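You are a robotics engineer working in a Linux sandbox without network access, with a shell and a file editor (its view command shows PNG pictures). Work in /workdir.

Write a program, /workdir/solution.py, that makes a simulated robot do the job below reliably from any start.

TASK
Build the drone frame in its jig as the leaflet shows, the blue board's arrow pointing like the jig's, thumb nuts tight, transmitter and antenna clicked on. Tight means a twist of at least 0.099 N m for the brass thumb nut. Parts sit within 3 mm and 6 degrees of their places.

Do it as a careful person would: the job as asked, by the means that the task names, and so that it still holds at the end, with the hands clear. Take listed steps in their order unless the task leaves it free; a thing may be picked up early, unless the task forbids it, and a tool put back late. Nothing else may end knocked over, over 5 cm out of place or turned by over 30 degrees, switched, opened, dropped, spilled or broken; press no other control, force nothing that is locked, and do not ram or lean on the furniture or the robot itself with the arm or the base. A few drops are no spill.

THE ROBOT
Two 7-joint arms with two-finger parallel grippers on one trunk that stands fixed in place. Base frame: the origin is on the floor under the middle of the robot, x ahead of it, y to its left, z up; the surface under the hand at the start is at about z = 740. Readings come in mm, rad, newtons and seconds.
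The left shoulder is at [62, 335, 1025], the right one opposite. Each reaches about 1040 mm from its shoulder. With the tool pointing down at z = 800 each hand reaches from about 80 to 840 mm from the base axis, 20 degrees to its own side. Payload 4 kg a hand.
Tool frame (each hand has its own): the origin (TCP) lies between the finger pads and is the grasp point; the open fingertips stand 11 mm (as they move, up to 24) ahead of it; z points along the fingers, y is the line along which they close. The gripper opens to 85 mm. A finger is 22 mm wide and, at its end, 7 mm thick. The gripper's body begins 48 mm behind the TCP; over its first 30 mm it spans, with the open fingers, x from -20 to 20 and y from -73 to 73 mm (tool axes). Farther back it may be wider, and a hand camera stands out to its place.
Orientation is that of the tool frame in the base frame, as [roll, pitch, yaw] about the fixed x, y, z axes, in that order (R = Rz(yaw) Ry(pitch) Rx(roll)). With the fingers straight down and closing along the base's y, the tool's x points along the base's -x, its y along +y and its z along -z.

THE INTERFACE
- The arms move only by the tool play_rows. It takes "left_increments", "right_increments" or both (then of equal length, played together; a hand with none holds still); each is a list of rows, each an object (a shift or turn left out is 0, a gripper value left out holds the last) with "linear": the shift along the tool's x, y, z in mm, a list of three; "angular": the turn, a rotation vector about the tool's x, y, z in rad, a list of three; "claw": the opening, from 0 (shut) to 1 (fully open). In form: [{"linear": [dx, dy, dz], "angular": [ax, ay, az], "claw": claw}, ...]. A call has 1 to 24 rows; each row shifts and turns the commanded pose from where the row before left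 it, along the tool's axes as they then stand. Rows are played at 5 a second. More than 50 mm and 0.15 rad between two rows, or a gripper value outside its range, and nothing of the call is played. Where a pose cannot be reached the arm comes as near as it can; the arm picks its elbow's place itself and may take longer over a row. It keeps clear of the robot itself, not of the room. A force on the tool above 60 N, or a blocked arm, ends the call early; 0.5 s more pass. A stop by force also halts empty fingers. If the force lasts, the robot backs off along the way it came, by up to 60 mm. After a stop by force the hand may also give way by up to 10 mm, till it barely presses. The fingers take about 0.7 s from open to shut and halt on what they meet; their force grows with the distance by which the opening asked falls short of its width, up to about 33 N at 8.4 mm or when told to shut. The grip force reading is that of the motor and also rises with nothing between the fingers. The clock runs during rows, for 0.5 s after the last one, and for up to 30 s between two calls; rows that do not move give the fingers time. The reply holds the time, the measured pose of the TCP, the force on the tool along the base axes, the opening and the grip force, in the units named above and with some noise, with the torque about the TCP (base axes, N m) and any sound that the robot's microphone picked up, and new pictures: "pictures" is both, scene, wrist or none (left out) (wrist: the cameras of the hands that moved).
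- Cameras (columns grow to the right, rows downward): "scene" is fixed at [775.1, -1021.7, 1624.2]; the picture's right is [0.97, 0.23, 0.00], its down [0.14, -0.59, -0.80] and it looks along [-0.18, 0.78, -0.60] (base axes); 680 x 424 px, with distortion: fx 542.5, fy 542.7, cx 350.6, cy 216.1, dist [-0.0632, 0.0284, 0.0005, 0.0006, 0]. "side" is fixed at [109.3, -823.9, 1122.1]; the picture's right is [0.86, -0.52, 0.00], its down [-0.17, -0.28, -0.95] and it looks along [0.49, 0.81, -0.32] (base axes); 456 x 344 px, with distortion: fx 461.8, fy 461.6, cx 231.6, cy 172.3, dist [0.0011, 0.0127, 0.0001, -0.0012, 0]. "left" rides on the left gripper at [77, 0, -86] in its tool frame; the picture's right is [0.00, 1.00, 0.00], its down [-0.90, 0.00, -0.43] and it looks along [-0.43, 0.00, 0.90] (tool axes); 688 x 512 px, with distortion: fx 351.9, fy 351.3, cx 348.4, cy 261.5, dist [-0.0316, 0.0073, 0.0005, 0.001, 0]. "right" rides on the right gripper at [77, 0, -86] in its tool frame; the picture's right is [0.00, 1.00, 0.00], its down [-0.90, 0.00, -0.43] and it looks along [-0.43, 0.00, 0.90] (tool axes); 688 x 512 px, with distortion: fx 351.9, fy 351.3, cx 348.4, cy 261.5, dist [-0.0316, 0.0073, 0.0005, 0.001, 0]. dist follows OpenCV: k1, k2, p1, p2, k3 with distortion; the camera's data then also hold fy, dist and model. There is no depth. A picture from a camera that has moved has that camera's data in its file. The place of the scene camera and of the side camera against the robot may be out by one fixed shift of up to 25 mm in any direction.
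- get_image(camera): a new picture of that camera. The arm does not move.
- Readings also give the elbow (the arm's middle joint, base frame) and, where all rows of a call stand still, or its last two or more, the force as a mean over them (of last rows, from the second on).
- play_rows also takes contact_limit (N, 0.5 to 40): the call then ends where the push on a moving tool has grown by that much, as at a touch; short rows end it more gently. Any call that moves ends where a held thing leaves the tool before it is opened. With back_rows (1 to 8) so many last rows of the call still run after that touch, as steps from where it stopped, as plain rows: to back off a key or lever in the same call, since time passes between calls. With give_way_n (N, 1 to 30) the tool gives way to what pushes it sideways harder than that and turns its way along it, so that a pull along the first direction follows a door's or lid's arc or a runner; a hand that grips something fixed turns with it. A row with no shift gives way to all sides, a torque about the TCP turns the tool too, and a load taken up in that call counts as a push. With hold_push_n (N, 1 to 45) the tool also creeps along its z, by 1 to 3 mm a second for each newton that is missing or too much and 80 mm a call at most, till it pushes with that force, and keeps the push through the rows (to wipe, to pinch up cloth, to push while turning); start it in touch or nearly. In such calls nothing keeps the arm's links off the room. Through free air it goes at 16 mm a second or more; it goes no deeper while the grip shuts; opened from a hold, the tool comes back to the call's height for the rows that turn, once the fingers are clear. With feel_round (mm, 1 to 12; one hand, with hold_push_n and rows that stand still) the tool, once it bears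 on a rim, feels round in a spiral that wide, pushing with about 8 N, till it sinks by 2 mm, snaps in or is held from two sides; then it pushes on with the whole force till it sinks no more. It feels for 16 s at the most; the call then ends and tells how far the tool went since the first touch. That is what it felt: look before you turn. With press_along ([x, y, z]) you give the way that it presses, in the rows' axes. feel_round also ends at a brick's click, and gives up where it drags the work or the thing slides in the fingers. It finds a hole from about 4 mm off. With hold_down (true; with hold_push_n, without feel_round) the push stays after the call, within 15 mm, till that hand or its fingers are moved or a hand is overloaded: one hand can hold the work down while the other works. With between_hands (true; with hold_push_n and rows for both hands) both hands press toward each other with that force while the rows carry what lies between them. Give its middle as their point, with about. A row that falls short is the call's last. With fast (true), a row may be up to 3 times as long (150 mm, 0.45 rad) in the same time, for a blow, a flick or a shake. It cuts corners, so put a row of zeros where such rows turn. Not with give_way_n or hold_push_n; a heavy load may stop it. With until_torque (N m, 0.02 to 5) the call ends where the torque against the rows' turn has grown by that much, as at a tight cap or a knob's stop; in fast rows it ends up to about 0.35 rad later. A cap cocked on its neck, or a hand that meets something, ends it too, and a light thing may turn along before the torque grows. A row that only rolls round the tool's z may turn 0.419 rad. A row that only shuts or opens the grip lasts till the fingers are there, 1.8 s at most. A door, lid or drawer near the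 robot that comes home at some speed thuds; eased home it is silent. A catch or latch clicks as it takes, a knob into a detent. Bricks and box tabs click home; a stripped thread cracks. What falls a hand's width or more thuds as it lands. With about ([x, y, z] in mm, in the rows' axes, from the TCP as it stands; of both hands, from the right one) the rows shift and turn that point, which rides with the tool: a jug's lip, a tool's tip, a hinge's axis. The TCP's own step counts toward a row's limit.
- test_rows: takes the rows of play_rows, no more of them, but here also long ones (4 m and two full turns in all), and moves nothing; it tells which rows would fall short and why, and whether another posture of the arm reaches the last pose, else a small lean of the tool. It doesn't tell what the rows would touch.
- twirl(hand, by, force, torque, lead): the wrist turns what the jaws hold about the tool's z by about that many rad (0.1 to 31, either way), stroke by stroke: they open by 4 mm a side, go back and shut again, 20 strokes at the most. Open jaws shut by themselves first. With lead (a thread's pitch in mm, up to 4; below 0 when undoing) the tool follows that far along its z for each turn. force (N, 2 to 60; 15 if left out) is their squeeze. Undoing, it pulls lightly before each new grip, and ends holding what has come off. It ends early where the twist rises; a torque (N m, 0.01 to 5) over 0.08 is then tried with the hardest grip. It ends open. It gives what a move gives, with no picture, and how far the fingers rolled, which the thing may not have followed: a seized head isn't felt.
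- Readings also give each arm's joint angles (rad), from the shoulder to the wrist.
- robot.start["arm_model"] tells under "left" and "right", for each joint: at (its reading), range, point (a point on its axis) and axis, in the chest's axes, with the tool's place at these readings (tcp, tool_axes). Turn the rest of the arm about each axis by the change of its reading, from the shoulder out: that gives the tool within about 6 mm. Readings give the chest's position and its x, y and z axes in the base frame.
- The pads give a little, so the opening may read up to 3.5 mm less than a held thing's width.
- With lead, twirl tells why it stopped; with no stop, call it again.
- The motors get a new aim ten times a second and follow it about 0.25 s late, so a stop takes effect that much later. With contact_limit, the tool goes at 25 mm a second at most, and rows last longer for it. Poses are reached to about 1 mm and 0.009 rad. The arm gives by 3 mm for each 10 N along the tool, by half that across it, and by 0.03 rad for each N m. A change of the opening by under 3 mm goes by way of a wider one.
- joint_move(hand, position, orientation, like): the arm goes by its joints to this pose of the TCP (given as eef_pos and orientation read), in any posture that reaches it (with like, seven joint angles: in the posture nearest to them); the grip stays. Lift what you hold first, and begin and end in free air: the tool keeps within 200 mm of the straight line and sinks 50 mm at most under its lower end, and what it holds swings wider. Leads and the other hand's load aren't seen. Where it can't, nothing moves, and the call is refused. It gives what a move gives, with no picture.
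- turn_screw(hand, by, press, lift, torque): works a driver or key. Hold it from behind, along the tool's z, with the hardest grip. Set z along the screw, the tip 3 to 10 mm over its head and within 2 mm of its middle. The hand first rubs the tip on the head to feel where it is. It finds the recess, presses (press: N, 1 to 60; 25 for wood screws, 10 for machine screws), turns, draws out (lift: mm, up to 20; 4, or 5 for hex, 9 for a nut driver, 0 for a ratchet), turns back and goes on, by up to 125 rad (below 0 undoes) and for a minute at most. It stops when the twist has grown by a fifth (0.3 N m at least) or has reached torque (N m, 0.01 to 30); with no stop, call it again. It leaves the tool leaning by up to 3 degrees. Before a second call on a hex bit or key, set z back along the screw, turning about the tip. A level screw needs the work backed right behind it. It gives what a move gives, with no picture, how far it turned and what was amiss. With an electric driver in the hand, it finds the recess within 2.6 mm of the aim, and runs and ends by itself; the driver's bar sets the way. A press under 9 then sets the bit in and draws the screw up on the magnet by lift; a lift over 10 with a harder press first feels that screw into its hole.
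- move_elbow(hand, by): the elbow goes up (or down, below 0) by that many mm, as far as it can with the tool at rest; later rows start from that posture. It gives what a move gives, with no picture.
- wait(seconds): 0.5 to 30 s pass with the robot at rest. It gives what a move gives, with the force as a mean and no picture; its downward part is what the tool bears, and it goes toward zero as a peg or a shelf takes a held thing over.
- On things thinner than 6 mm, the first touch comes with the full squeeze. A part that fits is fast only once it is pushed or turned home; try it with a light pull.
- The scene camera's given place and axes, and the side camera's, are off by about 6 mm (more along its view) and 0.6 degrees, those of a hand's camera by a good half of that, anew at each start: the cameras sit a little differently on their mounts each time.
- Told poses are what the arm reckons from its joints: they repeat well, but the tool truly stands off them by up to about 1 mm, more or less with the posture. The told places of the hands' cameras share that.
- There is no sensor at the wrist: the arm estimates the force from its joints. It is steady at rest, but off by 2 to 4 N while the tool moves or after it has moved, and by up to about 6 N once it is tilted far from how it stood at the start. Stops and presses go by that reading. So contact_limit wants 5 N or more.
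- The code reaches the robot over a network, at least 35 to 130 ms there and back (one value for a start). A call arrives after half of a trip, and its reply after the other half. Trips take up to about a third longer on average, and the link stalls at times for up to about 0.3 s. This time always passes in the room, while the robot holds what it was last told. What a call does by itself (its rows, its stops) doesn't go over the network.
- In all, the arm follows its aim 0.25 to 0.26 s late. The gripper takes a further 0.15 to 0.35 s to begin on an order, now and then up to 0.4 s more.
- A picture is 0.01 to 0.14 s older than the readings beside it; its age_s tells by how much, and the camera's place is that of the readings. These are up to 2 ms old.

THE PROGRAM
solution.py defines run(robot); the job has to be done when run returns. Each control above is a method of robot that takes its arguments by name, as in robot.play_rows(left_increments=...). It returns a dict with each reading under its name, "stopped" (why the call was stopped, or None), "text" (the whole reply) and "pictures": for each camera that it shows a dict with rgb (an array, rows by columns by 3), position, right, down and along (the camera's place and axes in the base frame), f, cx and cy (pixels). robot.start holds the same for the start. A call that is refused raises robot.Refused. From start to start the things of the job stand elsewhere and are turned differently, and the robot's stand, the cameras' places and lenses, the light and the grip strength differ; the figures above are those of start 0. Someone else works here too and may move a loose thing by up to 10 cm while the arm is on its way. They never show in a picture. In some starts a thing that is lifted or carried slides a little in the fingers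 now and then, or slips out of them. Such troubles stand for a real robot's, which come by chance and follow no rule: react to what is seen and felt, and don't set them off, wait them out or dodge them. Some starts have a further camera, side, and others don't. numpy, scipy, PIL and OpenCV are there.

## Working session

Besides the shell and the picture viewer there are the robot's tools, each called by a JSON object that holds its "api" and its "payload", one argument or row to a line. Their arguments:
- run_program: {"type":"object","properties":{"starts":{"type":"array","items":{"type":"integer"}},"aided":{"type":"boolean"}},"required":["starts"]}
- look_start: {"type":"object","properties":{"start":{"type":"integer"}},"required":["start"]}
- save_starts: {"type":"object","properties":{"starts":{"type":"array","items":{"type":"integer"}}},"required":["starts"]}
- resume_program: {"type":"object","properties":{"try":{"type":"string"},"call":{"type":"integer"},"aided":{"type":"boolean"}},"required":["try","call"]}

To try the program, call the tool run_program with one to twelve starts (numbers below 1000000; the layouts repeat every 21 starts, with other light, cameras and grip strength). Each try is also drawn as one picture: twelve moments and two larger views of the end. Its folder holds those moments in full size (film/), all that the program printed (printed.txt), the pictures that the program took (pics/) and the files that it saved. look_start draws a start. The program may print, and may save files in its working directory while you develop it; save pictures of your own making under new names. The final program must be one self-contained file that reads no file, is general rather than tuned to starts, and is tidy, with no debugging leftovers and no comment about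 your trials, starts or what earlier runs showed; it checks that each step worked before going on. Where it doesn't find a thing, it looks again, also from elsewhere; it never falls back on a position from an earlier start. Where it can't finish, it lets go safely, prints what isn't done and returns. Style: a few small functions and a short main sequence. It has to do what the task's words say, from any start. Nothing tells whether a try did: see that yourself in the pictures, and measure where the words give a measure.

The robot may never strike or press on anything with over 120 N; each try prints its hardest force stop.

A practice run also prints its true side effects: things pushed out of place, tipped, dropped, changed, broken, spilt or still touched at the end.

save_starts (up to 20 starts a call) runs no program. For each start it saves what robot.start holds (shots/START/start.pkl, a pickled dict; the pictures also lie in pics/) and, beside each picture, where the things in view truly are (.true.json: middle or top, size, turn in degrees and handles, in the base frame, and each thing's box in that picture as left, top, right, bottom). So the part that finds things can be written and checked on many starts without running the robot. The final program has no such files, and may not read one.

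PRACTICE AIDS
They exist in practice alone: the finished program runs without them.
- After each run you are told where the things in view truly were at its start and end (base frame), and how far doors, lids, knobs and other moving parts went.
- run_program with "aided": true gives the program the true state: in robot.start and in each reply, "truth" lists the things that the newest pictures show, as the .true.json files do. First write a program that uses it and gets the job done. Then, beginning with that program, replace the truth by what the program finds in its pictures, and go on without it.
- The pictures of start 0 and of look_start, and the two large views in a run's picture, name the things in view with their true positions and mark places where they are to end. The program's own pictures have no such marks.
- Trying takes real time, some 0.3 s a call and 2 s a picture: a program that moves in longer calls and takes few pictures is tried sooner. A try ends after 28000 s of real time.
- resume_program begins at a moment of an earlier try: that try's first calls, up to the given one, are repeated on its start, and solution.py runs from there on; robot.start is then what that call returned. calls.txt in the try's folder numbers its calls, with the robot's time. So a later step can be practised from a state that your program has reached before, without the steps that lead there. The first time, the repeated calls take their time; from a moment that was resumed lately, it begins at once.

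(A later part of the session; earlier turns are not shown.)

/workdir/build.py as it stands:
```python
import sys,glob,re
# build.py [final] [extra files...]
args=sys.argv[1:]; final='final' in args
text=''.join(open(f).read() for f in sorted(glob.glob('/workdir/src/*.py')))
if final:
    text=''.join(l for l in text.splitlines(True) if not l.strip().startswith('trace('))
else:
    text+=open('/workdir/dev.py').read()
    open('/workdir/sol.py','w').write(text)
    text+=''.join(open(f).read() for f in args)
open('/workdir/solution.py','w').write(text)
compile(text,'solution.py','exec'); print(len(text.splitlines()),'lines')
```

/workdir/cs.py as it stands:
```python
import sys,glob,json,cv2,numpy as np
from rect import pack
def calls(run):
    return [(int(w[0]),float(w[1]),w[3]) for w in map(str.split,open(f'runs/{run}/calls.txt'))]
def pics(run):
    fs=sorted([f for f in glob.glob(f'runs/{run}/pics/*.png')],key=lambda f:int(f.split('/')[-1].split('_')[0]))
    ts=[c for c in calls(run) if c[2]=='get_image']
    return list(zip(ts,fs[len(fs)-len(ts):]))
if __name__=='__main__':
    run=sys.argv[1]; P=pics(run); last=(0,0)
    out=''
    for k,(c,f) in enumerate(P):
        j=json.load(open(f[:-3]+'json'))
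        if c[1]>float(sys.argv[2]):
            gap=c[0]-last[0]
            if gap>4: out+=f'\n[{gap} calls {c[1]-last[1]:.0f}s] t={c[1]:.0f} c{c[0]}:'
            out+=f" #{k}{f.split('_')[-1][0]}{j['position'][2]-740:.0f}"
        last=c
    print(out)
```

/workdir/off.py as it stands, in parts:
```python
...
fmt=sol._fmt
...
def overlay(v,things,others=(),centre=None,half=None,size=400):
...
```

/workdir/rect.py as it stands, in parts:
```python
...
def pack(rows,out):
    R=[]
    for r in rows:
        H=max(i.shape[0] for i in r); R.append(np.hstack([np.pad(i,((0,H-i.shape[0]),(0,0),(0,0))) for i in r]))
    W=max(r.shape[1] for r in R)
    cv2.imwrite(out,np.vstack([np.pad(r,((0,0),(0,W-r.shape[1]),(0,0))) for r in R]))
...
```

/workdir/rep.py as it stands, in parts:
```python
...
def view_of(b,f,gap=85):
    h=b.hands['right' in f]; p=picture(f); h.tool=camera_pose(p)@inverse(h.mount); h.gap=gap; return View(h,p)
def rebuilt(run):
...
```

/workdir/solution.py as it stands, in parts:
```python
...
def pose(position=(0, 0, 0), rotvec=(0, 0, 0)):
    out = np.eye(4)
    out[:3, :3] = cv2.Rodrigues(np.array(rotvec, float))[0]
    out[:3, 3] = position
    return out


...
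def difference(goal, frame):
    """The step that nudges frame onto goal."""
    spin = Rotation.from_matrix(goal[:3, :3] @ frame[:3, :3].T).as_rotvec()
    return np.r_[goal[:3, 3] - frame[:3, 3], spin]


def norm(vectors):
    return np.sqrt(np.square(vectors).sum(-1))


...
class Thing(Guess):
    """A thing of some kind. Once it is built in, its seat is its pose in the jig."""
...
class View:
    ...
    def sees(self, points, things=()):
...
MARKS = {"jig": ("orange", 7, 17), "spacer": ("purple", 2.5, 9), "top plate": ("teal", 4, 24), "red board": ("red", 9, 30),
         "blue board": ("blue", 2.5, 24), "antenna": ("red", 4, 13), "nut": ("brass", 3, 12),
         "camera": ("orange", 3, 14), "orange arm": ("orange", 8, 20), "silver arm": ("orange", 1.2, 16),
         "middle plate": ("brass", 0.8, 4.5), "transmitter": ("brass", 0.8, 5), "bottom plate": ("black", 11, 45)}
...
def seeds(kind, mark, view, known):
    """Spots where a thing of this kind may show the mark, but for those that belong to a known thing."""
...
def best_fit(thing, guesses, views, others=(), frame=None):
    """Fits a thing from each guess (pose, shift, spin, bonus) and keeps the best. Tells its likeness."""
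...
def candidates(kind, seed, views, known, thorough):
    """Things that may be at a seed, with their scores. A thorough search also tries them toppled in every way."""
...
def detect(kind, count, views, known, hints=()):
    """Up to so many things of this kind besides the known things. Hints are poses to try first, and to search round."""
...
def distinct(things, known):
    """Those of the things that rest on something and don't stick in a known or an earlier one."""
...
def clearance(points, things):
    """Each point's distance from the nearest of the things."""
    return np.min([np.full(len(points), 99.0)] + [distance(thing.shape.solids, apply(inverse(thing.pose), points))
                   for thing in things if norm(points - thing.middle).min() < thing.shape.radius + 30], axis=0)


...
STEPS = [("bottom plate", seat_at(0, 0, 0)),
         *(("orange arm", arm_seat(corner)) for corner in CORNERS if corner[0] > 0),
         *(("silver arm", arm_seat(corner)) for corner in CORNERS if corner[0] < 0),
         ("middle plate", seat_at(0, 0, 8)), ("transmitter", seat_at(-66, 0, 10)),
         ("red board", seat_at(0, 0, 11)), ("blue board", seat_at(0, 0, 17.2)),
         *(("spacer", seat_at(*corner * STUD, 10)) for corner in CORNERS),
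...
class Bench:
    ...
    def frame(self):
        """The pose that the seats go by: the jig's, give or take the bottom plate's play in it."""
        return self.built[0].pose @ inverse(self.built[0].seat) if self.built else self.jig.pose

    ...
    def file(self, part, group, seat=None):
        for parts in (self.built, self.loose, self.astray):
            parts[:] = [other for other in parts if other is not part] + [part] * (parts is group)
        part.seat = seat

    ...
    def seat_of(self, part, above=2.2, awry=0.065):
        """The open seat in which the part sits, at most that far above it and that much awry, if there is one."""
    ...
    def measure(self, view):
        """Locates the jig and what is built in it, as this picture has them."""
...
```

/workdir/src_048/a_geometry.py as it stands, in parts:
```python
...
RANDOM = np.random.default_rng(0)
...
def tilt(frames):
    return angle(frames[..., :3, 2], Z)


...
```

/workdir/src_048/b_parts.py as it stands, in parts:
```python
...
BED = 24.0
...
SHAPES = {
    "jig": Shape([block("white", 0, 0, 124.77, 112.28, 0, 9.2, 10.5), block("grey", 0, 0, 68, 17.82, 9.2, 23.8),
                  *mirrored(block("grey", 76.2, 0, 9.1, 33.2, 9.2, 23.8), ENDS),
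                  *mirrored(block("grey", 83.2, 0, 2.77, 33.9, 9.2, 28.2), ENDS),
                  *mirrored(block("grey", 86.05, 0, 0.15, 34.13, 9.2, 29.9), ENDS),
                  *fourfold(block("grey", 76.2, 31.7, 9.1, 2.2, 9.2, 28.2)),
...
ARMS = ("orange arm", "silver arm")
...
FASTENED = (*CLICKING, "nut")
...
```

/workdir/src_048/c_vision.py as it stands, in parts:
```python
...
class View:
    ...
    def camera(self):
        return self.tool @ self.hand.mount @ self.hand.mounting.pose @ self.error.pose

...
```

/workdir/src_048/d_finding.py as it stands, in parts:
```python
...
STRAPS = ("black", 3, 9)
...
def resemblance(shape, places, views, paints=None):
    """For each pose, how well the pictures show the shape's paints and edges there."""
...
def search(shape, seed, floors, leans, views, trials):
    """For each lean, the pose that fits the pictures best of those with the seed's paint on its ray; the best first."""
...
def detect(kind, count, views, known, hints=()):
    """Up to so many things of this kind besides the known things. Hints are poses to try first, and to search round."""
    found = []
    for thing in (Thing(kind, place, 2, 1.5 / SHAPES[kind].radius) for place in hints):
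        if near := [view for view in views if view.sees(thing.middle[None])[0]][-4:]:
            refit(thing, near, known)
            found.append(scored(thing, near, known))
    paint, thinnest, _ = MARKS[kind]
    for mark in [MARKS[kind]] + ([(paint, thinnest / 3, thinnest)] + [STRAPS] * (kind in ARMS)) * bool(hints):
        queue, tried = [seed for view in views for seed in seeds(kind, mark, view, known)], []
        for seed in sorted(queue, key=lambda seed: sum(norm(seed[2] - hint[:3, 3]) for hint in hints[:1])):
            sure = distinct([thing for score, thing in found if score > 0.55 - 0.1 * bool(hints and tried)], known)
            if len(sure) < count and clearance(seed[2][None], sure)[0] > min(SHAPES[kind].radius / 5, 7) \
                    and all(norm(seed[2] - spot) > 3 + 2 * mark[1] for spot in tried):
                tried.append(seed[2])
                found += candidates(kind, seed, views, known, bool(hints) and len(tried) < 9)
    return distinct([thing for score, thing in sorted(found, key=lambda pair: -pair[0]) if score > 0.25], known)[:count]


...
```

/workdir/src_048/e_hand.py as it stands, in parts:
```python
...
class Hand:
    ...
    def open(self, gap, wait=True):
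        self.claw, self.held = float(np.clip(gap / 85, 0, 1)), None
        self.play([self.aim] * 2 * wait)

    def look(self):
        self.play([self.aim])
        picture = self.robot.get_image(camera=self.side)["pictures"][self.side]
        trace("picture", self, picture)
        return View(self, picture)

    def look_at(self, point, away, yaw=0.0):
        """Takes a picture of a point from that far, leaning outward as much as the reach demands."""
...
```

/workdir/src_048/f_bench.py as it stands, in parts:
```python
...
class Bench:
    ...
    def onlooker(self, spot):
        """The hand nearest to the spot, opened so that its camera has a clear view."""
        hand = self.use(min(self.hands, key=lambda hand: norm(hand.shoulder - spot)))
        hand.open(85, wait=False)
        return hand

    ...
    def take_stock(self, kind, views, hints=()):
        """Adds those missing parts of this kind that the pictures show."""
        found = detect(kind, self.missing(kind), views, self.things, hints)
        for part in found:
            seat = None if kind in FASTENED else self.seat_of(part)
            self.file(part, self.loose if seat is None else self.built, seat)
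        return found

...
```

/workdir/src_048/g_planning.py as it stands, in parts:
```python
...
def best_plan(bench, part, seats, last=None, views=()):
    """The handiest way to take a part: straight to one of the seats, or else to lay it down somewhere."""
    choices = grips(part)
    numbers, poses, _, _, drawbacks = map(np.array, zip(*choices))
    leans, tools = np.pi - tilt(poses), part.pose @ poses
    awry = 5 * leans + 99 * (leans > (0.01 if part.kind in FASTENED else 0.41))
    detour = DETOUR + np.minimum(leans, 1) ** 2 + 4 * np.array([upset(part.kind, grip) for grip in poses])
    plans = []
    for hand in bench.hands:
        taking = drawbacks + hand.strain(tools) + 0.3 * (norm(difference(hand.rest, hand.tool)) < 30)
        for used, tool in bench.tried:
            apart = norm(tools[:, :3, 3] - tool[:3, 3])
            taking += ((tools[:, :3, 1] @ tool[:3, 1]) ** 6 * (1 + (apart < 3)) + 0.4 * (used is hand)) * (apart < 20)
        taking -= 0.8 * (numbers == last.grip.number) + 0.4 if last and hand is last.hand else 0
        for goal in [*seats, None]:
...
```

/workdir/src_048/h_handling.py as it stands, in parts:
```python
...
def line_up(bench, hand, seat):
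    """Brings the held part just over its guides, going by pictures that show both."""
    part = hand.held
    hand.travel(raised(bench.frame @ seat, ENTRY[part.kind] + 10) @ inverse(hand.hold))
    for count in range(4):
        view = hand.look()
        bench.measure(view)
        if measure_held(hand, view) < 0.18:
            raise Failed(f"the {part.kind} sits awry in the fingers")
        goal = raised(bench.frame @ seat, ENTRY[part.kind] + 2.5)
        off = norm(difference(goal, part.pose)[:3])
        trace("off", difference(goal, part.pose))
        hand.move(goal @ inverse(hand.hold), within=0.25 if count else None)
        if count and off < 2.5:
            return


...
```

View /workdir/view/a.png

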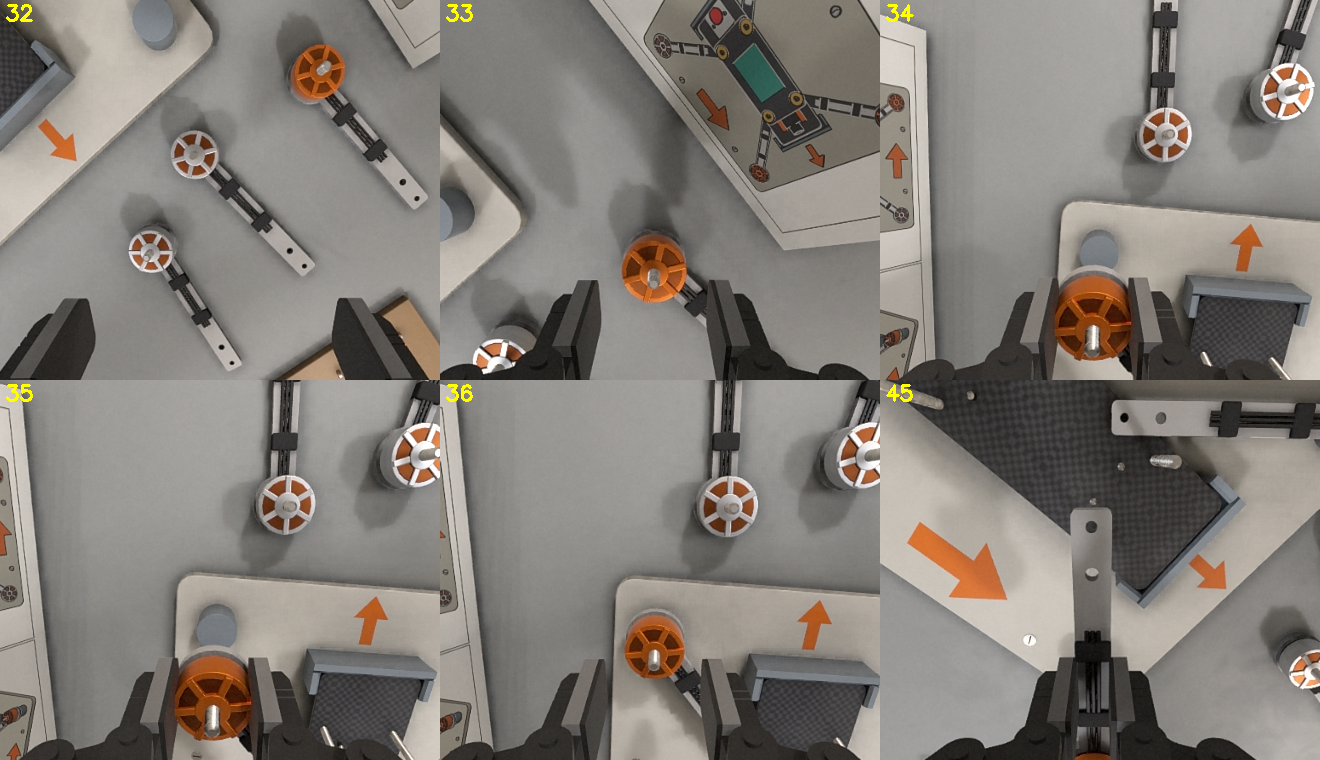

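```bash
cd /workdir && export OMP_NUM_THREADS=1 && cat off.py | head -20; (time python rep.py 049_start250) > /tmp/a.txt 2>&1 &
cd /workdir && export OMP_NUM_THREADS=1 && cat > t243.py <<'E'
from rep import *
b,P=rebuilt('049_start243')
for kind,seat in STEPS[:1]:
    p=[t for t in b.loose if t.kind==kind][0]; p.pose=b.jig.pose@seat; b.file(p,b.built,seat)
seats=[s for k,s in STEPS if k=='orange arm']
seat=max(seats,key=lambda s:(b.jig.pose@s)[0,3])
for k,gap in ((36,38),(39,85),(40,85),(47,22),(50,85),(51,85),(52,85),(53,85)):
    v=view_of(b,P[k][1],gap); arm=Thing('orange arm',b.frame@seat)
    vis=v.sees(arm.pose[None,:3,3])[0], v.sees(arm.skin).mean()
    if vis[1]<0.2: print(k,vis); continue
    b.measure(v)
    s=best_fit(arm,[(b.frame @ seat, (0.7, 0.7, 1), 0.015, 0.05), (arm.pose, (4, 4, 0.5), 0.015, 0)],[v],b.things)
    print(k,vis,round(s,2),b.seat_of(arm) is not None,difference(arm.pose,b.frame@seat).round(2))
E
time python t243.py; wait; cat /tmp/a.txt; python cp.py 049_start250 1.0 18 19 20 21 22 23; python cs.py 049_start250 0 | head -12; sed -n 790,985p solution.py
```

```text
# offline helpers
import sol, pickle, glob, types, time
from sol import *
from rect import pack
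sol.trace=lambda *a: None
fmt=sol._fmt
def views(run, which=None, hands=None):
    hands={} if hands is None else hands; out=[]
    fs=sorted(glob.glob(f'/workdir/runs/{run}/v[0-9]*.pkl')) if which is None else [f'/workdir/runs/{run}/v{i:03d}.pkl' for i in which]
    for f in fs:
        d=pickle.load(open(f,'rb')); p=d['picture']; p['rgb']=cv2.imdecode(p['rgb'],1)
        h=hands.setdefault(d['side'],Hand.__new__(Hand))
        if not hasattr(h,'side'):
            h.side=d['side']; h.edge=690; h.mount=d['mount']; h.mounting=Guess(d['mounting'],1e-4,1e-6); h.shoulder=np.array([61,335 if h.side=='left' else -335,1025.]); h.grey=d.get('grey')
        h.gap=d['gap']; h.tool=d.get('tool',camera_pose(p)@inverse(h.mount)); out.append(View(h,p))
    return out
def bgr(v,gamma=0.8): return (255*(v.rgb/255)**gamma).astype(np.uint8)[...,::-1].copy()
def overlay(v,things,others=(),centre=None,half=None,size=400):
    if half is None: A=np.array([[size/688,0,0],[0,size/688,0]]); wh=(size,size*512//688)
    else:
36 (np.False_, np.float64(0.6584362139917695)) 0.54 True [ 0.91 -0.35 -0.56  0.    0.   -0.  ]
39 (np.False_, np.float64(0.0))
40 (np.False_, np.float64(0.0))
47 (np.True_, np.float64(0.7613168724279835)) 0.14 True [-0.52  0.12  0.36 -0.01 -0.    0.  ]
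50 (np.True_, np.float64(1.0)) 0.32 True [ 0.48 -0.39 -1.34  0.01  0.   -0.02]
51 (np.True_, np.float64(1.0)) 0.31 True [ 0.87 -0.36 -0.64  0.01  0.01 -0.02]
52 (np.True_, np.float64(1.0)) 0.35 True [ 0.17 -0.12 -1.11  0.01  0.01 -0.01]
53 (np.False_, np.float64(0.522633744855967)) 0.39 True [-0.02 -0.35 -0.45  0.    0.02 -0.01]
[<jig [637.98 0.08 740.04 y-89.8 t-0.0,0.0]>, <leaflet [822.91 25.57 740.00 y-93.8 t-4.1,-59.9]>, <spacer [363.33 -262.35 739.43 y-167.2 t0.1,0.5]>, <spacer [416.06 -235.05 739.54 y174.6 t0.2,0.4]>, <spacer [718.91 -17.44 748.73 y177.4 t3.0,0.4]>, <spacer [793.53 -385.70 739.97 y-49.2 t-0.1,-0.3]>, <top plate [732.06 247.75 753.79 y-86.9 t3.5,0.3]>, <red board [568.05 362.85 749.75 y-90.2 t0.4,0.9]>, <blue board [557.52 256.24 748.62 y-136.3 t20.6,4.3]>, <antenna [706.43 -190.39 740.19 y-52.5 t0.1,0.0]>, <nut [561.74 -284.51 739.73 y135.7 t1.2,0.3]>, <nut [483.63 -462.56 739.82 y-94.5 t-2.2,2.0]>, <nut [559.94 -130.94 745.99 y44.6 t77.8,-25.1]>, <camera [897.00 437.26 737.87 y-27.9 t0.8,0.5]>, <orange arm [651.25 -191.65 739.61 y-90.8 t-0.3,0.5]>, <orange arm [595.80 -204.41 739.29 y159.6 t0.2,0.2]>, <silver arm [762.84 -280.02 740.03 y2.3 t-0.2,-0.2]>, <silver arm [404.82 24.33 739.36 y-89.4 t-0.4,-0.1]>, <middle plate [682.15 185.20 751.97 y-133.7 t3.0,0.6]>, <transmitter [473.28 45.41 739.73 y-154.2 t-1.0,0.9]>, <bottom plate [435.41 298.37 738.09 y-103.3 t0.4,2.6]>]

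real	0m33.313s
user	0m32.666s
sys	0m0.424s

[7 calls 16s] t=16 c7: #0l315 #1l341 #2l309 #3l261
[6 calls 9s] t=34 c22: #4l334 #5l319 #6l312 #7l332 #8l343 #9r332 #10r318 #11r288 #12r332 #13r323 #14r289 #15r332 #16r337 #17r315 #18r264 #19r245 #20r265 #21l259 #22l240 #23l260 #24r178 #25r109
[9 calls 18s] t=180 c99: #26r149
[7 calls 11s] t=190 c106: #27r216 #28r157
[13 calls 18s] t=212 c122: #29r162 #30r155
[6 calls 6s] t=220 c131: #31r190 #32r214 #33r280 #34r275 #35r275 #36r279 #37r216 #38r146
[8 calls 12s] t=262 c161: #39r193 #40r186
[13 calls 16s] t=280 c177: #41r180 #42r215 #43r146
[8 calls 12s] t=300 c191: #44r194 #45r186
[6 calls 10s] t=312 c200: #46r181 #47l216 #48l146
[8 calls 13s] t=337 c215: #49l196 #50l186

    def note(self, reply):
        position, angles, self.gap, self.force, self.joints = (np.array(reply[f"{self.side}_{name}"])[()] for name in (
            "eef_pos", "orientation", "finger_gap", "wrist_force", "joint angles"))
        self.tool = pose(position, Rotation.from_euler("xyz", angles).as_rotvec())
        self.reply, self.heard = reply, self.heard + str(reply.get("heard", ""))
        if self.held:
            self.held.pose = self.tool @ self.hold

    def order(self, control, **arguments):
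        try:
            self.note(getattr(self.robot, control)(**arguments))
        except self.robot.Refused as refusal:
            self.aim = self.tool
            raise Failed(f"{control} was refused: {refusal}") from None

    def call(self, control, **arguments):
        self.order(control, hand=self.side, **arguments)
        self.aim, self.claw = self.tool, min(self.gap / 85, 1.0) if control == "twirl" else self.claw

    def play(self, poses, **options):
        """Goes through the poses, one a row. Tells whether nothing stopped it."""
        for first in range(0, len(poses), 24):
            rows = []
            for goal in poses[first:first + 24]:
                step, self.aim = difference(inverse(self.aim) @ goal, pose()), goal
                rows.append({"linear": step[:3].round(4).tolist(), "angular": step[3:].round(6).tolist(),
                             "claw": self.claw})
            self.order("play_rows", **{f"{self.side}_increments": rows}, **options)
            if self.held and (self.gap < 85 * self.claw + 0.8 or "left the tool" in str(self.reply["stopped"])):
                part, self.held, self.aim = self.held, None, self.tool
                raise Failed(f"the {part.kind} slipped out of the fingers")
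            if self.reply["stopped"] or norm(difference(self.aim, self.tool) * (1, 1, 1, 200, 200, 200)) > 15:
                self.aim, self.stuck = self.tool, not self.reply["stopped"] and not options
                return False
        return True

    def line(self, goal, stride=45.0):
        step = difference(goal, self.aim)
        count = int(max(norm(step[:3]) / stride, norm(step[3:]) / 0.14)) + 1
        return [nudged(self.aim, step * (k + 1) / count) for k in range(count)]

    def move(self, goal, within=None):
        """Goes straight to the goal through free air; if asked, corrects until it is that near."""
        for _ in range(8 if within else 1):
            if not self.play(self.line(goal)):
                raise Failed(f"the {self.side} arm was stopped")
            self.aim = nudged(self.aim, difference(self.tool, self.aim) * np.repeat((0.55, 0.2), 3))
            if norm(difference(goal, self.tool)[:2]) < (within or 0):
                break

    def lower(self, by, limit=6, stride=2.0):
        """Goes down by so much, or until it touches. Tells how far it fell short."""
        goal, bottom = raised(self.aim, -by), self.tool[2, 3] - by
        self.play(self.line(goal, max(stride, abs(by) / 22)) + [goal], contact_limit=limit)
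        return self.tool[2, 3] - bottom

    def feel_in(self, push, width):
        """Rubs the held part round on what it rests on, until it sinks."""
        self.play([self.aim] * 2, hold_push_n=push, feel_round=width, press_along=(-self.aim[2, :3]).tolist())
        self.aim = self.tool

    def azimuth(self, point):
        return np.arctan2(point[1] - self.shoulder[1], point[0] - self.shoulder[0])

    def wrist(self, tools):
        return tools[..., :3, 3] - WRIST * tools[..., :3, 2] - self.shoulder

    def strain(self, tools):
        """How awkward these tool poses are for the arm with its elbow up; 99 or more where it cannot take them."""
        wrist, (x, y, z) = self.wrist(tools), np.moveaxis(tools[..., :3, :3], -1, 0)
        reach, side = norm(wrist), unit(np.cross(Z, wrist))
        along = np.clip((reach ** 2 + FOREARM ** 2 - UPPER_ARM ** 2) / (2 * reach * FOREARM), -1, 1)[..., None]
        forearm = along * unit(wrist) + np.sqrt(1 - along ** 2) * np.cross(side, unit(wrist))
        hinge = unit(np.cross(forearm, z))
        lean, twist, flex = angle(-Z, z), angle(side, hinge), angle(forearm, z)
        roll = np.maximum(angle(hinge, -y), np.abs(np.arctan2((x * side).sum(-1), -(y * side).sum(-1))))
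        own, other = norm(wrist[..., :2]), norm(wrist[..., :2] + (0, 2 * self.shoulder[1]))
        cramped = np.maximum(380 - np.minimum(own, other + 40), 0) / 100 + np.maximum(0.5 - flex, 0) / 0.3
        barred = (reach > REACH) | (reach < 245) | (other < 240) | (lean > 1.1) | (roll > 2.7) | (twist > 1.7) | (flex > 1.95)
        return 1.3 * lean ** 2 + twist ** 2 / 2 + (roll / 2.8) ** 4 + (1 + lean) * cramped ** 2 + 99 * barred

    def drawn_in(self, tool):
        """The pose, pulled toward the shoulder if it is out of reach."""
        wrist = self.wrist(tool)
        return pose(-unit(wrist * (1, 1, 0)) * max(norm(wrist) - REACH - 4, 0)) @ tool

    def travel(self, goal):
        """Goes up, over and down to the goal, this side of the fence, turning the way that the wrist can."""
        self.straighten()
        start, end = attitude(self.aim), attitude(goal)
        roll = self.sense * self.joints[6] - self.azimuth(end) + self.azimuth(start)
        end[3] = start[3] + wrapped(roll + end[3] - start[3]) - roll
        stops = np.array([start] * 3 + [end] * 3)
        stops[1:5, 2] = max(start[2], end[2])
        if norm(end[:2] - start[:2]) > 12 or norm(end[3:] - start[3:]) > 0.12:
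            hang = self.tool[2, 3] - self.held.skin[:, 2].min() if self.held else 0
            stops[1:5, 2] = max(stops[1, 2], CRUISE, CRUISE + hang - 38)
            stops[2:4, 0] = np.minimum(stops[2:4, 0], self.fence)
        poses = []
        for a, b in zip(stops, stops[1:]):
            spin = abs(b[3] - a[3]) + norm(b[4:] - a[4:])
            count = int(np.ceil(max(norm(b[:3] - a[:3]) / (28 if self.held else 45), spin / 0.145)))
            poses += [self.drawn_in(upright(p[:3], p[3], p[4:])) for p in np.linspace(a, b, count + 1)[1:]]
        if not self.play(poses):
            raise Failed(f"the {self.side} arm does not get there")
        self.aim = nudged(self.aim, difference(self.tool, self.aim) * np.repeat((0.7, 0.4), 3))

    def straighten(self):
        """Lifts an elbow that has drifted; an arm that is wound up or at its limits takes its resting posture."""
        if abs(self.joints[2]) > 0.75:
            with suppress(Failed):
                self.call("move_elbow", by=150)
        if self.stuck or not self.held and (np.abs(self.joints[:5:2]).max() > 2.1 or self.joints[5] < 0):
            clear = pose((min(self.fence - self.aim[0, 3], 0), 0, max(CRUISE + 100 - self.aim[2, 3], 0))) @ self.aim
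            self.play(self.line(raised(self.aim, 40)))
            self.play(self.line(self.drawn_in(clear)))
            self.stuck = False
            self.call("joint_move", position=(self.rest[:3, 3] + 40 * Z).tolist(), orientation=[np.pi, 0, 0], like=POSTURE)

    def retreat(self):
        """Loosens the fingers and rises."""
        if self.claw * 85 < self.gap - 1 or self.gap < 4:
            self.open(self.gap + 9)
        if self.aim[2, 3] < CRUISE - 1:
            self.play(self.line(self.drawn_in(raised(self.aim, CRUISE - self.aim[2, 3]))))

    def park(self):
        if norm(difference(self.rest, self.tool)) > 30:
            self.travel(self.rest)

    def open(self, gap, wait=True):
        self.claw, self.held = float(np.clip(gap / 85, 0, 1)), None
        self.play([self.aim] * 2 * wait)

    def look(self):
        self.play([self.aim])
        picture = self.robot.get_image(camera=self.side)["pictures"][self.side]
        return View(self, picture)

    def look_at(self, point, away, yaw=0.0):
        """Takes a picture of a point from that far, leaning outward as much as the reach demands."""
        for lean in np.arange(0, 1, 0.1):
            tool = upright((0, 0, 0), yaw, lean * unit(np.cross(point - self.shoulder, Z)))
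            tool = pose(point - apply(tool, self.mount[:3, 3] + away * unit(Z - 0.2 * X))) @ tool
            if norm(self.wrist(tool)) < REACH - 30 and tool[0, 3] < self.fence + 0.5 * (tool[2, 3] - CRUISE - 40):
                break
        self.travel(raised(tool, max(CRUISE - tool[2, 3], 0)))
        return self.look()


# ---------------------------------------------------------------- the bench

def seat_at(x, y, z, yaw=0.0):
    return pose((x, y, BED + z), Z * yaw)


def arm_seat(corner):
    return seat_at(*corner * STUD, 3, np.arctan2(*(corner * (np.cos(0.8727), np.sin(0.8727)))[::-1]))


# The leaflet's steps: each part and its seat in the jig, whose arrow is its x axis.
STEPS = [("bottom plate", seat_at(0, 0, 0)),
         *(("orange arm", arm_seat(corner)) for corner in CORNERS if corner[0] > 0),
         *(("silver arm", arm_seat(corner)) for corner in CORNERS if corner[0] < 0),
         ("middle plate", seat_at(0, 0, 8)), ("transmitter", seat_at(-66, 0, 10)),
         ("red board", seat_at(0, 0, 11)), ("blue board", seat_at(0, 0, 17.2)),
         *(("spacer", seat_at(*corner * STUD, 10)) for corner in CORNERS),
         ("camera", seat_at(STUD[0], 0, 10)), ("top plate", seat_at(0, 0, 40)),
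         *(("nut", seat_at(*corner * STUD, 42)) for corner in CORNERS), ("antenna", seat_at(-71, 0, 20))]

SURVEY = [(420, 470), (640, 470), (870, 470), (870, 280), (640, 280), (870, 95), (640, 95), (400, 95), (420, 280)]


class Bench:
    """The two hands, and where everything is. A part is built in, loose, or astray: to be looked for."""

    def __init__(self, robot):
        self.hands = [Hand(robot, side) for side in ("left", "right")]
        self.fixed, self.built, self.loose, self.astray = [], [], [], []
        self.jig, self.views, self.surveyed, self.tried, self.strokes = None, [], [], [], []

    @property
    def things(self):
        return self.fixed + self.built + self.loose

    @property
    def frame(self):
        """The pose that the seats go by: the jig's, give or take the bottom plate's play in it."""
        return self.built[0].pose @ inverse(self.built[0].seat) if self.built else self.jig.pose

    @property
    def todo(self):
        return [(kind, seat) for kind, seat in STEPS
                if not any(part.kind == kind and np.allclose(part.seat[:, 3], seat[:, 3]) for part in self.built)]

real	0m32.736s
user	0m31.800s
sys	0m0.422s
```

View /workdir/view/a.png

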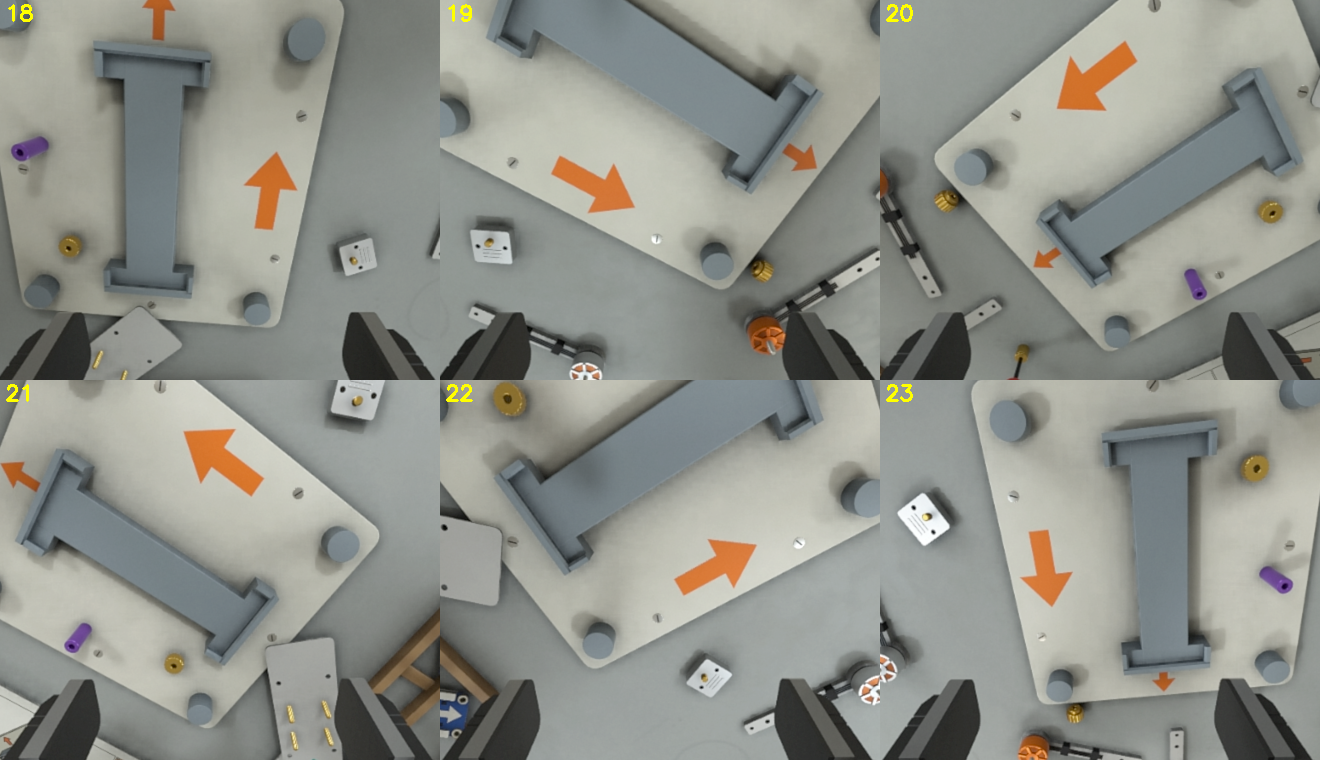

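```bash
cd /workdir && export OMP_NUM_THREADS=1 && cat > t250.py <<'E'
from rep import *
b,P=rebuilt('049_start250')
known=[t for t in b.things if t.kind in ('jig','leaflet','spacer','top plate','red board','blue board','antenna')]
for v in b.views:
    for s in seeds('nut',MARKS['nut'],v,known):
        if norm(s[2][:2]-(701,56))<25:
            for sc,t in candidates('nut',s,b.views,known,False):
                print(s[2].round(),round(sc,2),fmt(t),len(distinct([t],known)),(clearance(t.skin,known)<-0.7).mean().round(2))
for i in range(2): print(fmt(detect('nut',4,b.views,known)))
E
(time python t250.py) > /tmp/a.txt 2>&1 &
cd /workdir && export OMP_NUM_THREADS=1 && sed -i 's/(arm.pose, (4, 4, 0.5), 0.015, 0)/(arm.pose, (4, 4, 0.5), (0.015,0.015,0.1), 0)/' t243.py && time python t243.py; wait; cat /tmp/a.txt; grep -n "def expect" -A14 solution.py; grep -n "def sees" -A14 solution.py
```

```text
36 (np.False_, np.float64(0.6584362139917695)) 0.56 True [ 0.9  -0.38 -0.53  0.    0.   -0.  ]
39 (np.False_, np.float64(0.0))
40 (np.False_, np.float64(0.0))
47 (np.True_, np.float64(0.7613168724279835)) 0.65 False [ 1.184e+01  8.850e+00 -1.450e+00 -1.000e-02  1.000e-02 -1.900e-01]
50 (np.True_, np.float64(1.0)) 0.28 True [ 0.59 -0.26 -1.34  0.01  0.   -0.02]
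51 (np.True_, np.float64(1.0)) 0.27 True [ 0.84 -0.44 -0.6   0.01  0.01 -0.02]
52 (np.True_, np.float64(1.0)) 0.35 True [ 0.38  0.08 -1.04  0.01  0.   -0.01]
53 (np.False_, np.float64(0.522633744855967)) 0.52 False [ 1.178e+01  1.014e+01 -9.800e-01 -1.000e-02  1.000e-02 -1.900e-01]
[702.  57. 752.] 0.48 <nut [699.95 50.56 744.05 y-83.2 t-21.7,2.7]> 0 0.55
[700.  53. 752.] 0.62 <nut [700.60 54.78 748.76 y24.6 t-3.2,0.3]> 1 0.03
[700.  54. 752.] 0.73 <nut [700.75 54.84 749.24 y-7.1 t-2.6,-0.5]> 1 0.0
[701.  55. 752.] 0.66 <nut [700.29 53.70 747.98 y135.3 t-7.9,1.9]> 1 0.13
[702.  64. 752.] 0.73 <nut [700.83 54.86 749.24 y18.3 t-2.6,-0.9]> 1 0.0
[703.  58. 752.] 0.51 <nut [699.67 51.06 743.61 y-64.3 t-19.0,4.0]> 0 0.62
[<nut [483.71 -462.47 740.12 y-128.8 t-2.0,1.9]>, <nut [561.84 -284.68 740.09 y152.1 t0.4,0.5]>, <nut [557.87 -131.31 747.89 y-96.3 t87.6,0.8]>]
[<nut [483.69 -462.49 740.14 y166.6 t-2.2,2.1]>, <nut [561.85 -284.68 740.08 y-173.3 t0.4,0.4]>, <nut [557.89 -131.40 748.19 y-99.8 t87.9,1.5]>, <nut [562.17 -142.93 750.50 y122.2 t-61.5,-12.6]>]

real	0m4.678s
user	0m4.446s
sys	0m0.224s
346:    def expect(self, shift, spin, place=None, frame=None):
347-        """Takes the pose as known to within that shift along, and that spin about, the frame's axes."""
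348-        self.pose = self.expected = self.pose if place is None else place
349-        frame = pose(self.pose[:3, 3]) if frame is None else frame
350-        axes = np.kron(np.eye(2), frame[:3, :3])
351-        axes[:3, 3:] = np.cross(frame[:3, :3].T, (self.pose - frame)[:3, 3]).T
352-        self.doubt = axes * np.r_[np.ones(3) * shift, np.ones(3) * spin]
353-
354-
355-class Thing(Guess):
356-    """A thing of some kind. Once it is built in, its seat is its pose in the jig."""
357-
358-    def __init__(self, kind, place, shift=10.0, spin=0.2):
359-        super().__init__(place, shift, spin)
360-        self.kind, self.shape, self.seat = kind, SHAPES[kind], None
452:    def sees(self, points, things=()):
453-        eye = self.camera[:3, 3]
454-        seen, rays = (np.abs(self.pixels(points) - self.size / 2) < self.size / 2 - 8).all(1), unit(points - eye)
455-        for place, shape in [(self.tool, self.fingers)] + [(thing.pose, thing.shape) for thing in things]:
456-            middle = apply(place, shape.middle) - eye
457-            near = seen & ((rays @ middle) ** 2 > middle @ middle - shape.radius ** 2)
458-            if near.any():
459-                back = inverse(place)
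460-                seen[near] = ~hidden(shape.solids, apply(back, points[near]), apply(back, eye))
461-        return seen
462-
463-    def edges(self, thing, others, reach):
464-        """The thing's visible edge points and, across each, the offset and clearness of the nearest edge seen."""
465-        rows = thing.shape.edges(apply(inverse(thing.pose), self.camera[:3, 3]))
466-        rows = rows[rows[:, 9] > 0]
real	0m3.213s
user	0m3.008s
sys	0m0.171s
```

```bash
cd /workdir && export OMP_NUM_THREADS=1 && cp -r src src_049 && cat > fix50.py <<'E'
import glob
def sub(a,b):
    n=0
    for f in glob.glob('src/*.py'):
        s=open(f).read()
        if a in s:
            n+=s.count(a); open(f,'w').write(s.replace(a,b))
    assert n==1,(n,a)
sub('''    for mark in [MARKS[kind]] + ([(paint, thinnest / 3, thinnest)] + [STRAPS] * (kind in ARMS)) * bool(hints):
''','''    fainter = [(paint, thinnest / 3, thinnest)] + [STRAPS] * (kind in ARMS)
    for mark in [MARKS[kind], *fainter] if hints else [MARKS[kind]] * (3 if SHAPES[kind].radius < 20 else 1):
''')
sub('''                found += candidates(kind, seed, views, known, bool(hints) and len(tried) < 9)
''','''                found += candidates(kind, seed, views, known, bool(hints) and len(tried) < 9)
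        views = list(RANDOM.permutation(views))
''')
sub('''    awry = 5 * leans + 99 * (leans > (0.01 if part.kind in FASTENED else 0.41))
''','''    # An arm that is taken aslant by its motor gets swung round by the finger over its beam.
    aslant = (part.kind in ARMS) & (np.abs(poses[:, 0, 1] * poses[:, 1, 1]) > 0.4)
    awry = 5 * leans + 99 * (aslant | (leans > (0.01 if part.kind in FASTENED else 0.41)))
''')
sub('''    view = hand.look()
    bench.measure(view)
    guesses = [(bench.frame @ seat, (0.7, 0.7, 1), 0.015, 0.05), (part.pose, (4, 4, 0.5), 0.015, 0)]
''','''    view, spin = hand.look(), (0.015, 0.015, 0.1 if part.kind in ARMS else 0.015)
    if part.kind in ARMS and not view.sees(part.pose[None, :3, 3])[0]:
        view = bench.onlooker(part.middle).look_at(part.middle, 230)
    bench.measure(view)
    guesses = [(bench.frame @ seat, (0.7, 0.7, 1), 0.015, 0.05), (part.pose, (4, 4, 0.5), spin, 0)]
''')
E
python fix50.py && python build.py && python build.py final && cat > t243.py <<'E'
from rep import *
b,P=rebuilt('049_start243')
print({k:round(float(s.radius)) for k,s in SHAPES.items()})
for kind,seat in STEPS[:1]:
    p=[t for t in b.loose if t.kind==kind][0]; p.pose=b.jig.pose@seat; b.file(p,b.built,seat)
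for h in b.hands: h.tool=h.rest
for kind,seat in STEPS[1:5]:
  for arm in [t for t in b.loose if t.kind==kind]:
    pl=best_plan(b,arm,[seat]); g=pl.grip.pose
    print(fmt(arm),round(pl.cost,2),pl.hand.side,g[:3,3].round(),np.degrees(np.arctan2(g[1,0],g[0,0])).round(),pl.grip.width,pl.seat is not None)
seats=sorted([s for k,s in STEPS if k=='orange arm'],key=lambda s:(b.jig.pose@s)[0,3])
b.loose=[t for t in b.loose if t.kind!='orange arm']
seat=seats[0]
for k,gap in ((47,22),(50,85),(51,85),(52,85),(53,85)):
    v=view_of(b,P[k][1],gap); arm=Thing('orange arm',b.frame@seat)
    vis=v.sees(arm.pose[None,:3,3])[0], v.sees(arm.skin).mean()
    b.measure(v)
    s=best_fit(arm,[(b.frame @ seat, (0.7, 0.7, 1), 0.015, 0.05), (arm.pose, (4, 4, 0.5), (0.015,0.015,0.1), 0)],[v],b.things)
    print(k,vis,round(s,2),b.seat_of(arm) is not None)
V=[view_of(b,P[k][1]) for k in (50,51,52,53)]
print(fmt(b.take_stock('orange arm',V,[b.frame@s for s in seats[::-1]])),fmt(b.built))
E
cat > t250.py <<'E'
from rep import *
b,P=rebuilt('049_start250')
known=[t for t in b.things if t.kind in ('jig','leaflet','spacer','top plate','red board','blue board','antenna')]
for i in range(6): t=time.time(); print(fmt(detect('nut',4,b.views,known)),round(time.time()-t,1))
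E
(time python t250.py) > /tmp/a.txt 2>&1 & sleep 1; cd /workdir; time python t243.py; wait; cat /tmp/a.txt
```

```text
1817 lines
1723 lines
{'jig': 164, 'finger pads': 80, 'leaflet': 264, 'bottom plate': 87, 'orange arm': 64, 'silver arm': 64, 'middle plate': 83, 'transmitter': 20, 'red board': 28, 'blue board': 26, 'bare board': 26, 'spacer': 16, 'camera': 34, 'top plate': 57, 'nut': 9, 'antenna': 29}
<orange arm [787.87 -313.15 738.90 y95.3 t-0.4,-0.3]> 4.02 right [86.  1. 27.] -23.0 29.8 True
<orange arm [438.81 -371.42 739.53 y-126.3 t-0.2,0.2]> 0.66 right [12.  0. 25.] 180.0 12.6 True
<orange arm [787.87 -313.15 738.90 y95.3 t-0.4,-0.3]> 4.1 right [91.  1. 27.] -158.0 29.8 True
<orange arm [438.81 -371.42 739.53 y-126.3 t-0.2,0.2]> 0.36 right [12.  0. 25.] 180.0 12.6 True
<silver arm [703.42 -303.68 739.42 y95.0 t-0.1,-0.2]> 0.3 right [12.  0. 25.] 0.0 12.6 True
<silver arm [622.21 -330.12 739.33 y80.8 t-0.1,-0.1]> 0.26 right [12.  0. 25.] 0.0 12.6 True
<silver arm [703.42 -303.68 739.42 y95.0 t-0.1,-0.2]> 0.33 right [12.  0. 25.] 180.0 12.6 True
<silver arm [622.21 -330.12 739.33 y80.8 t-0.1,-0.1]> 0.4 right [12.  0. 25.] 180.0 12.6 True
47 (np.True_, np.float64(0.9506172839506173)) 0.73 True
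50 (np.True_, np.float64(0.09876543209876543)) 0.46 True
51 (np.True_, np.float64(1.0)) 0.65 True
52 (np.True_, np.float64(0.3148148148148148)) 0.34 True
53 (np.False_, np.float64(0.0)) 0.0 True
[<orange arm [669.78 -82.46 766.13 y-50.5 t-0.4,0.0]>, <orange arm [615.69 -91.59 766.56 y-139.7 t-0.2,0.0]>] [<bottom plate [636.82 -50.42 764.29 y-90.0 t-0.0,-0.1]>, <orange arm [615.69 -91.59 766.56 y-139.7 t-0.2,0.0]>]
[<nut [483.71 -462.47 740.17 y29.6 t-2.1,1.9]>, <nut [561.93 -284.61 740.02 y163.3 t0.8,-0.2]>, <nut [557.90 -131.36 748.07 y-118.4 t88.5,0.7]>] 3.6
[<nut [700.73 54.88 749.24 y68.1 t-2.4,-0.5]>, <nut [483.66 -462.45 740.14 y49.4 t-1.9,2.2]>, <nut [561.86 -284.73 740.06 y150.7 t0.1,0.3]>, <nut [557.93 -131.40 748.17 y-104.2 t87.9,1.3]>] 0.8
[<nut [700.79 54.83 749.22 y-8.0 t-2.7,-0.7]>, <nut [561.90 -284.67 740.04 y-165.8 t0.4,-0.0]>, <nut [483.69 -462.52 740.16 y-140.7 t-2.4,2.0]>, <nut [560.35 -131.00 746.45 y-106.3 t79.0,-33.8]>] 1.4
[<nut [700.76 54.83 749.28 y20.6 t-2.8,-0.6]>, <nut [561.85 -284.63 740.06 y167.5 t0.7,0.3]>, <nut [483.72 -462.48 740.17 y119.7 t-2.2,1.9]>, <nut [557.84 -131.37 748.10 y64.2 t88.0,2.0]>] 1.2
[<nut [483.65 -462.49 740.15 y0.7 t-2.2,2.2]>, <nut [561.86 -284.70 740.06 y172.4 t0.2,0.3]>, <nut [559.71 -131.13 747.30 y-13.0 t84.1,-25.1]>] 1.4
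[<nut [483.69 -462.49 740.17 y3.3 t-2.2,2.0]>, <nut [562.01 -284.73 740.03 y-150.5 t0.1,-0.6]>, <nut [559.14 -131.20 747.32 y-23.1 t85.2,-18.8]>] 1.3

real	0m10.657s
user	0m10.430s
sys	0m0.225s
real	0m10.191s
user	0m20.347s
sys	0m0.453s
```

```bash
cd /workdir && export OMP_NUM_THREADS=1 && cat > t250.py <<'E'
from rep import *
b,P=rebuilt('049_start250')
known=[t for t in b.things if t.kind in ('jig','leaflet','spacer','top plate','red board','blue board','antenna')]
true=pose((700.8,54.85,749.2)); sh=SHAPES['nut']
for v in b.views:
    for s in seeds('nut',MARKS['nut'],v,known):
        spot=s[2]
        if norm(s[2][:2]-(701,56))<25:
            V = sorted((view for view in b.views if view.sees(spot[None])[0]), key=lambda view: norm(view.camera[:3, 3] - spot) + 200 * (view.hand.shoulder[1] * spot[1] < 0))[:4]
            out=[]
            for i in range(5):
                c=list(candidates('nut',s,b.views,known,False))
                out.append([(round(float(sc),2),round(float(t.pose[2,3])),round(float(tilt(t.pose)),1),len(distinct([t],known))) for sc,t in c])
            pl=search(sh,s,[0,0,9,11,BED],[0, 0, 0, 0, 0.1, 0.25,.8,1.57],V[:3],125)
            print(b.views.index(v),spot.round(),[b.views.index(x) for x in V],resemblance(sh,true[None],V[:3]).round(2),[(p[2,3].round(),tilt(p).round(1),resemblance(sh,p[None],V[:3]).round(2)[0]) for p in pl][:3],'\n   ',out)
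pack([[overlay(v,[Thing('nut',true)],centre=true[:3,3],half=25,size=300) for v in V]],'view/a.png')
E
time python t250.py | sed 's/np.float64//g'
```

```text
3 [702.  57. 752.] [6, 5, 3, 4] [0.79] [((740.0), (0.0), (0.81)), ((739.0), (0.1), (0.81)), ((742.0), (0.1), (0.81))] 
    [[(0.48, 744, 0.4, 0)], [(0.51, 744, 0.4, 0)], [(0.49, 744, 0.4, 0)], [(0.51, 743, 0.3, 0)], [(0.5, 744, 0.4, 0)]]
4 [700.  53. 752.] [6, 5, 4, 14] [0.96] [((750.0), (0.2), (0.99)), ((748.0), (0.3), (0.99)), ((747.0), (0.1), (0.99))] 
    [[(0.61, 749, 0.1, 1)], [(0.62, 748, 0.1, 1)], [(0.61, 748, 0.1, 1)], [(0.62, 749, 0.1, 1)], [(0.61, 749, 0.1, 1)]]
5 [700.  54. 752.] [6, 5, 3, 4] [0.79] [((750.0), (0.1), (0.8)), ((751.0), (0.2), (0.79)), ((750.0), (0.1), (0.79))] 
    [[(0.74, 749, 0.1, 1)], [(0.59, 747, 0.1, 1)], [(0.62, 749, 0.1, 1)], [(0.6, 749, 0.1, 1)], [(0.62, 749, 0.1, 1)]]
6 [701.  55. 752.] [6, 5, 3, 4] [0.79] [((740.0), (0.1), (0.82)), ((744.0), (0.5), (0.8)), ((756.0), (1.8), (0.82))] 
    [[(0.53, 744, 0.4, 0)], [(0.43, 741, 0.1, 0)], [(0.52, 744, 0.4, 0)], [(0.49, 743, 0.3, 0)], [(0.52, 744, 0.4, 0)]]
14 [702.  64. 752.] [6, 5, 3, 4] [0.79] [((749.0), (0.1), (0.8)), ((749.0), (0.1), (0.8)), ((749.0), (0.0), (0.8))] 
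    [[(0.73, 749, 0.0, 1)], [(0.74, 749, 0.0, 1)], [(0.73, 749, 0.0, 1)], [(0.73, 749, 0.0, 1)], [(0.73, 749, 0.0, 1)]]
15 [703.  58. 752.] [6, 5, 3, 4] [0.79] [((740.0), (0.1), (0.83)), ((740.0), (0.1), (0.82)), ((742.0), (0.0), (0.81))] 
    [[(0.73, 749, 0.0, 1)], [(0.48, 743, 0.3, 0)], [(0.49, 743, 0.3, 0)], [(0.51, 743, 0.3, 0)], [(0.51, 744, 0.4, 0)]]
real	0m6.001s
user	0m5.869s
sys	0m0.264s
```

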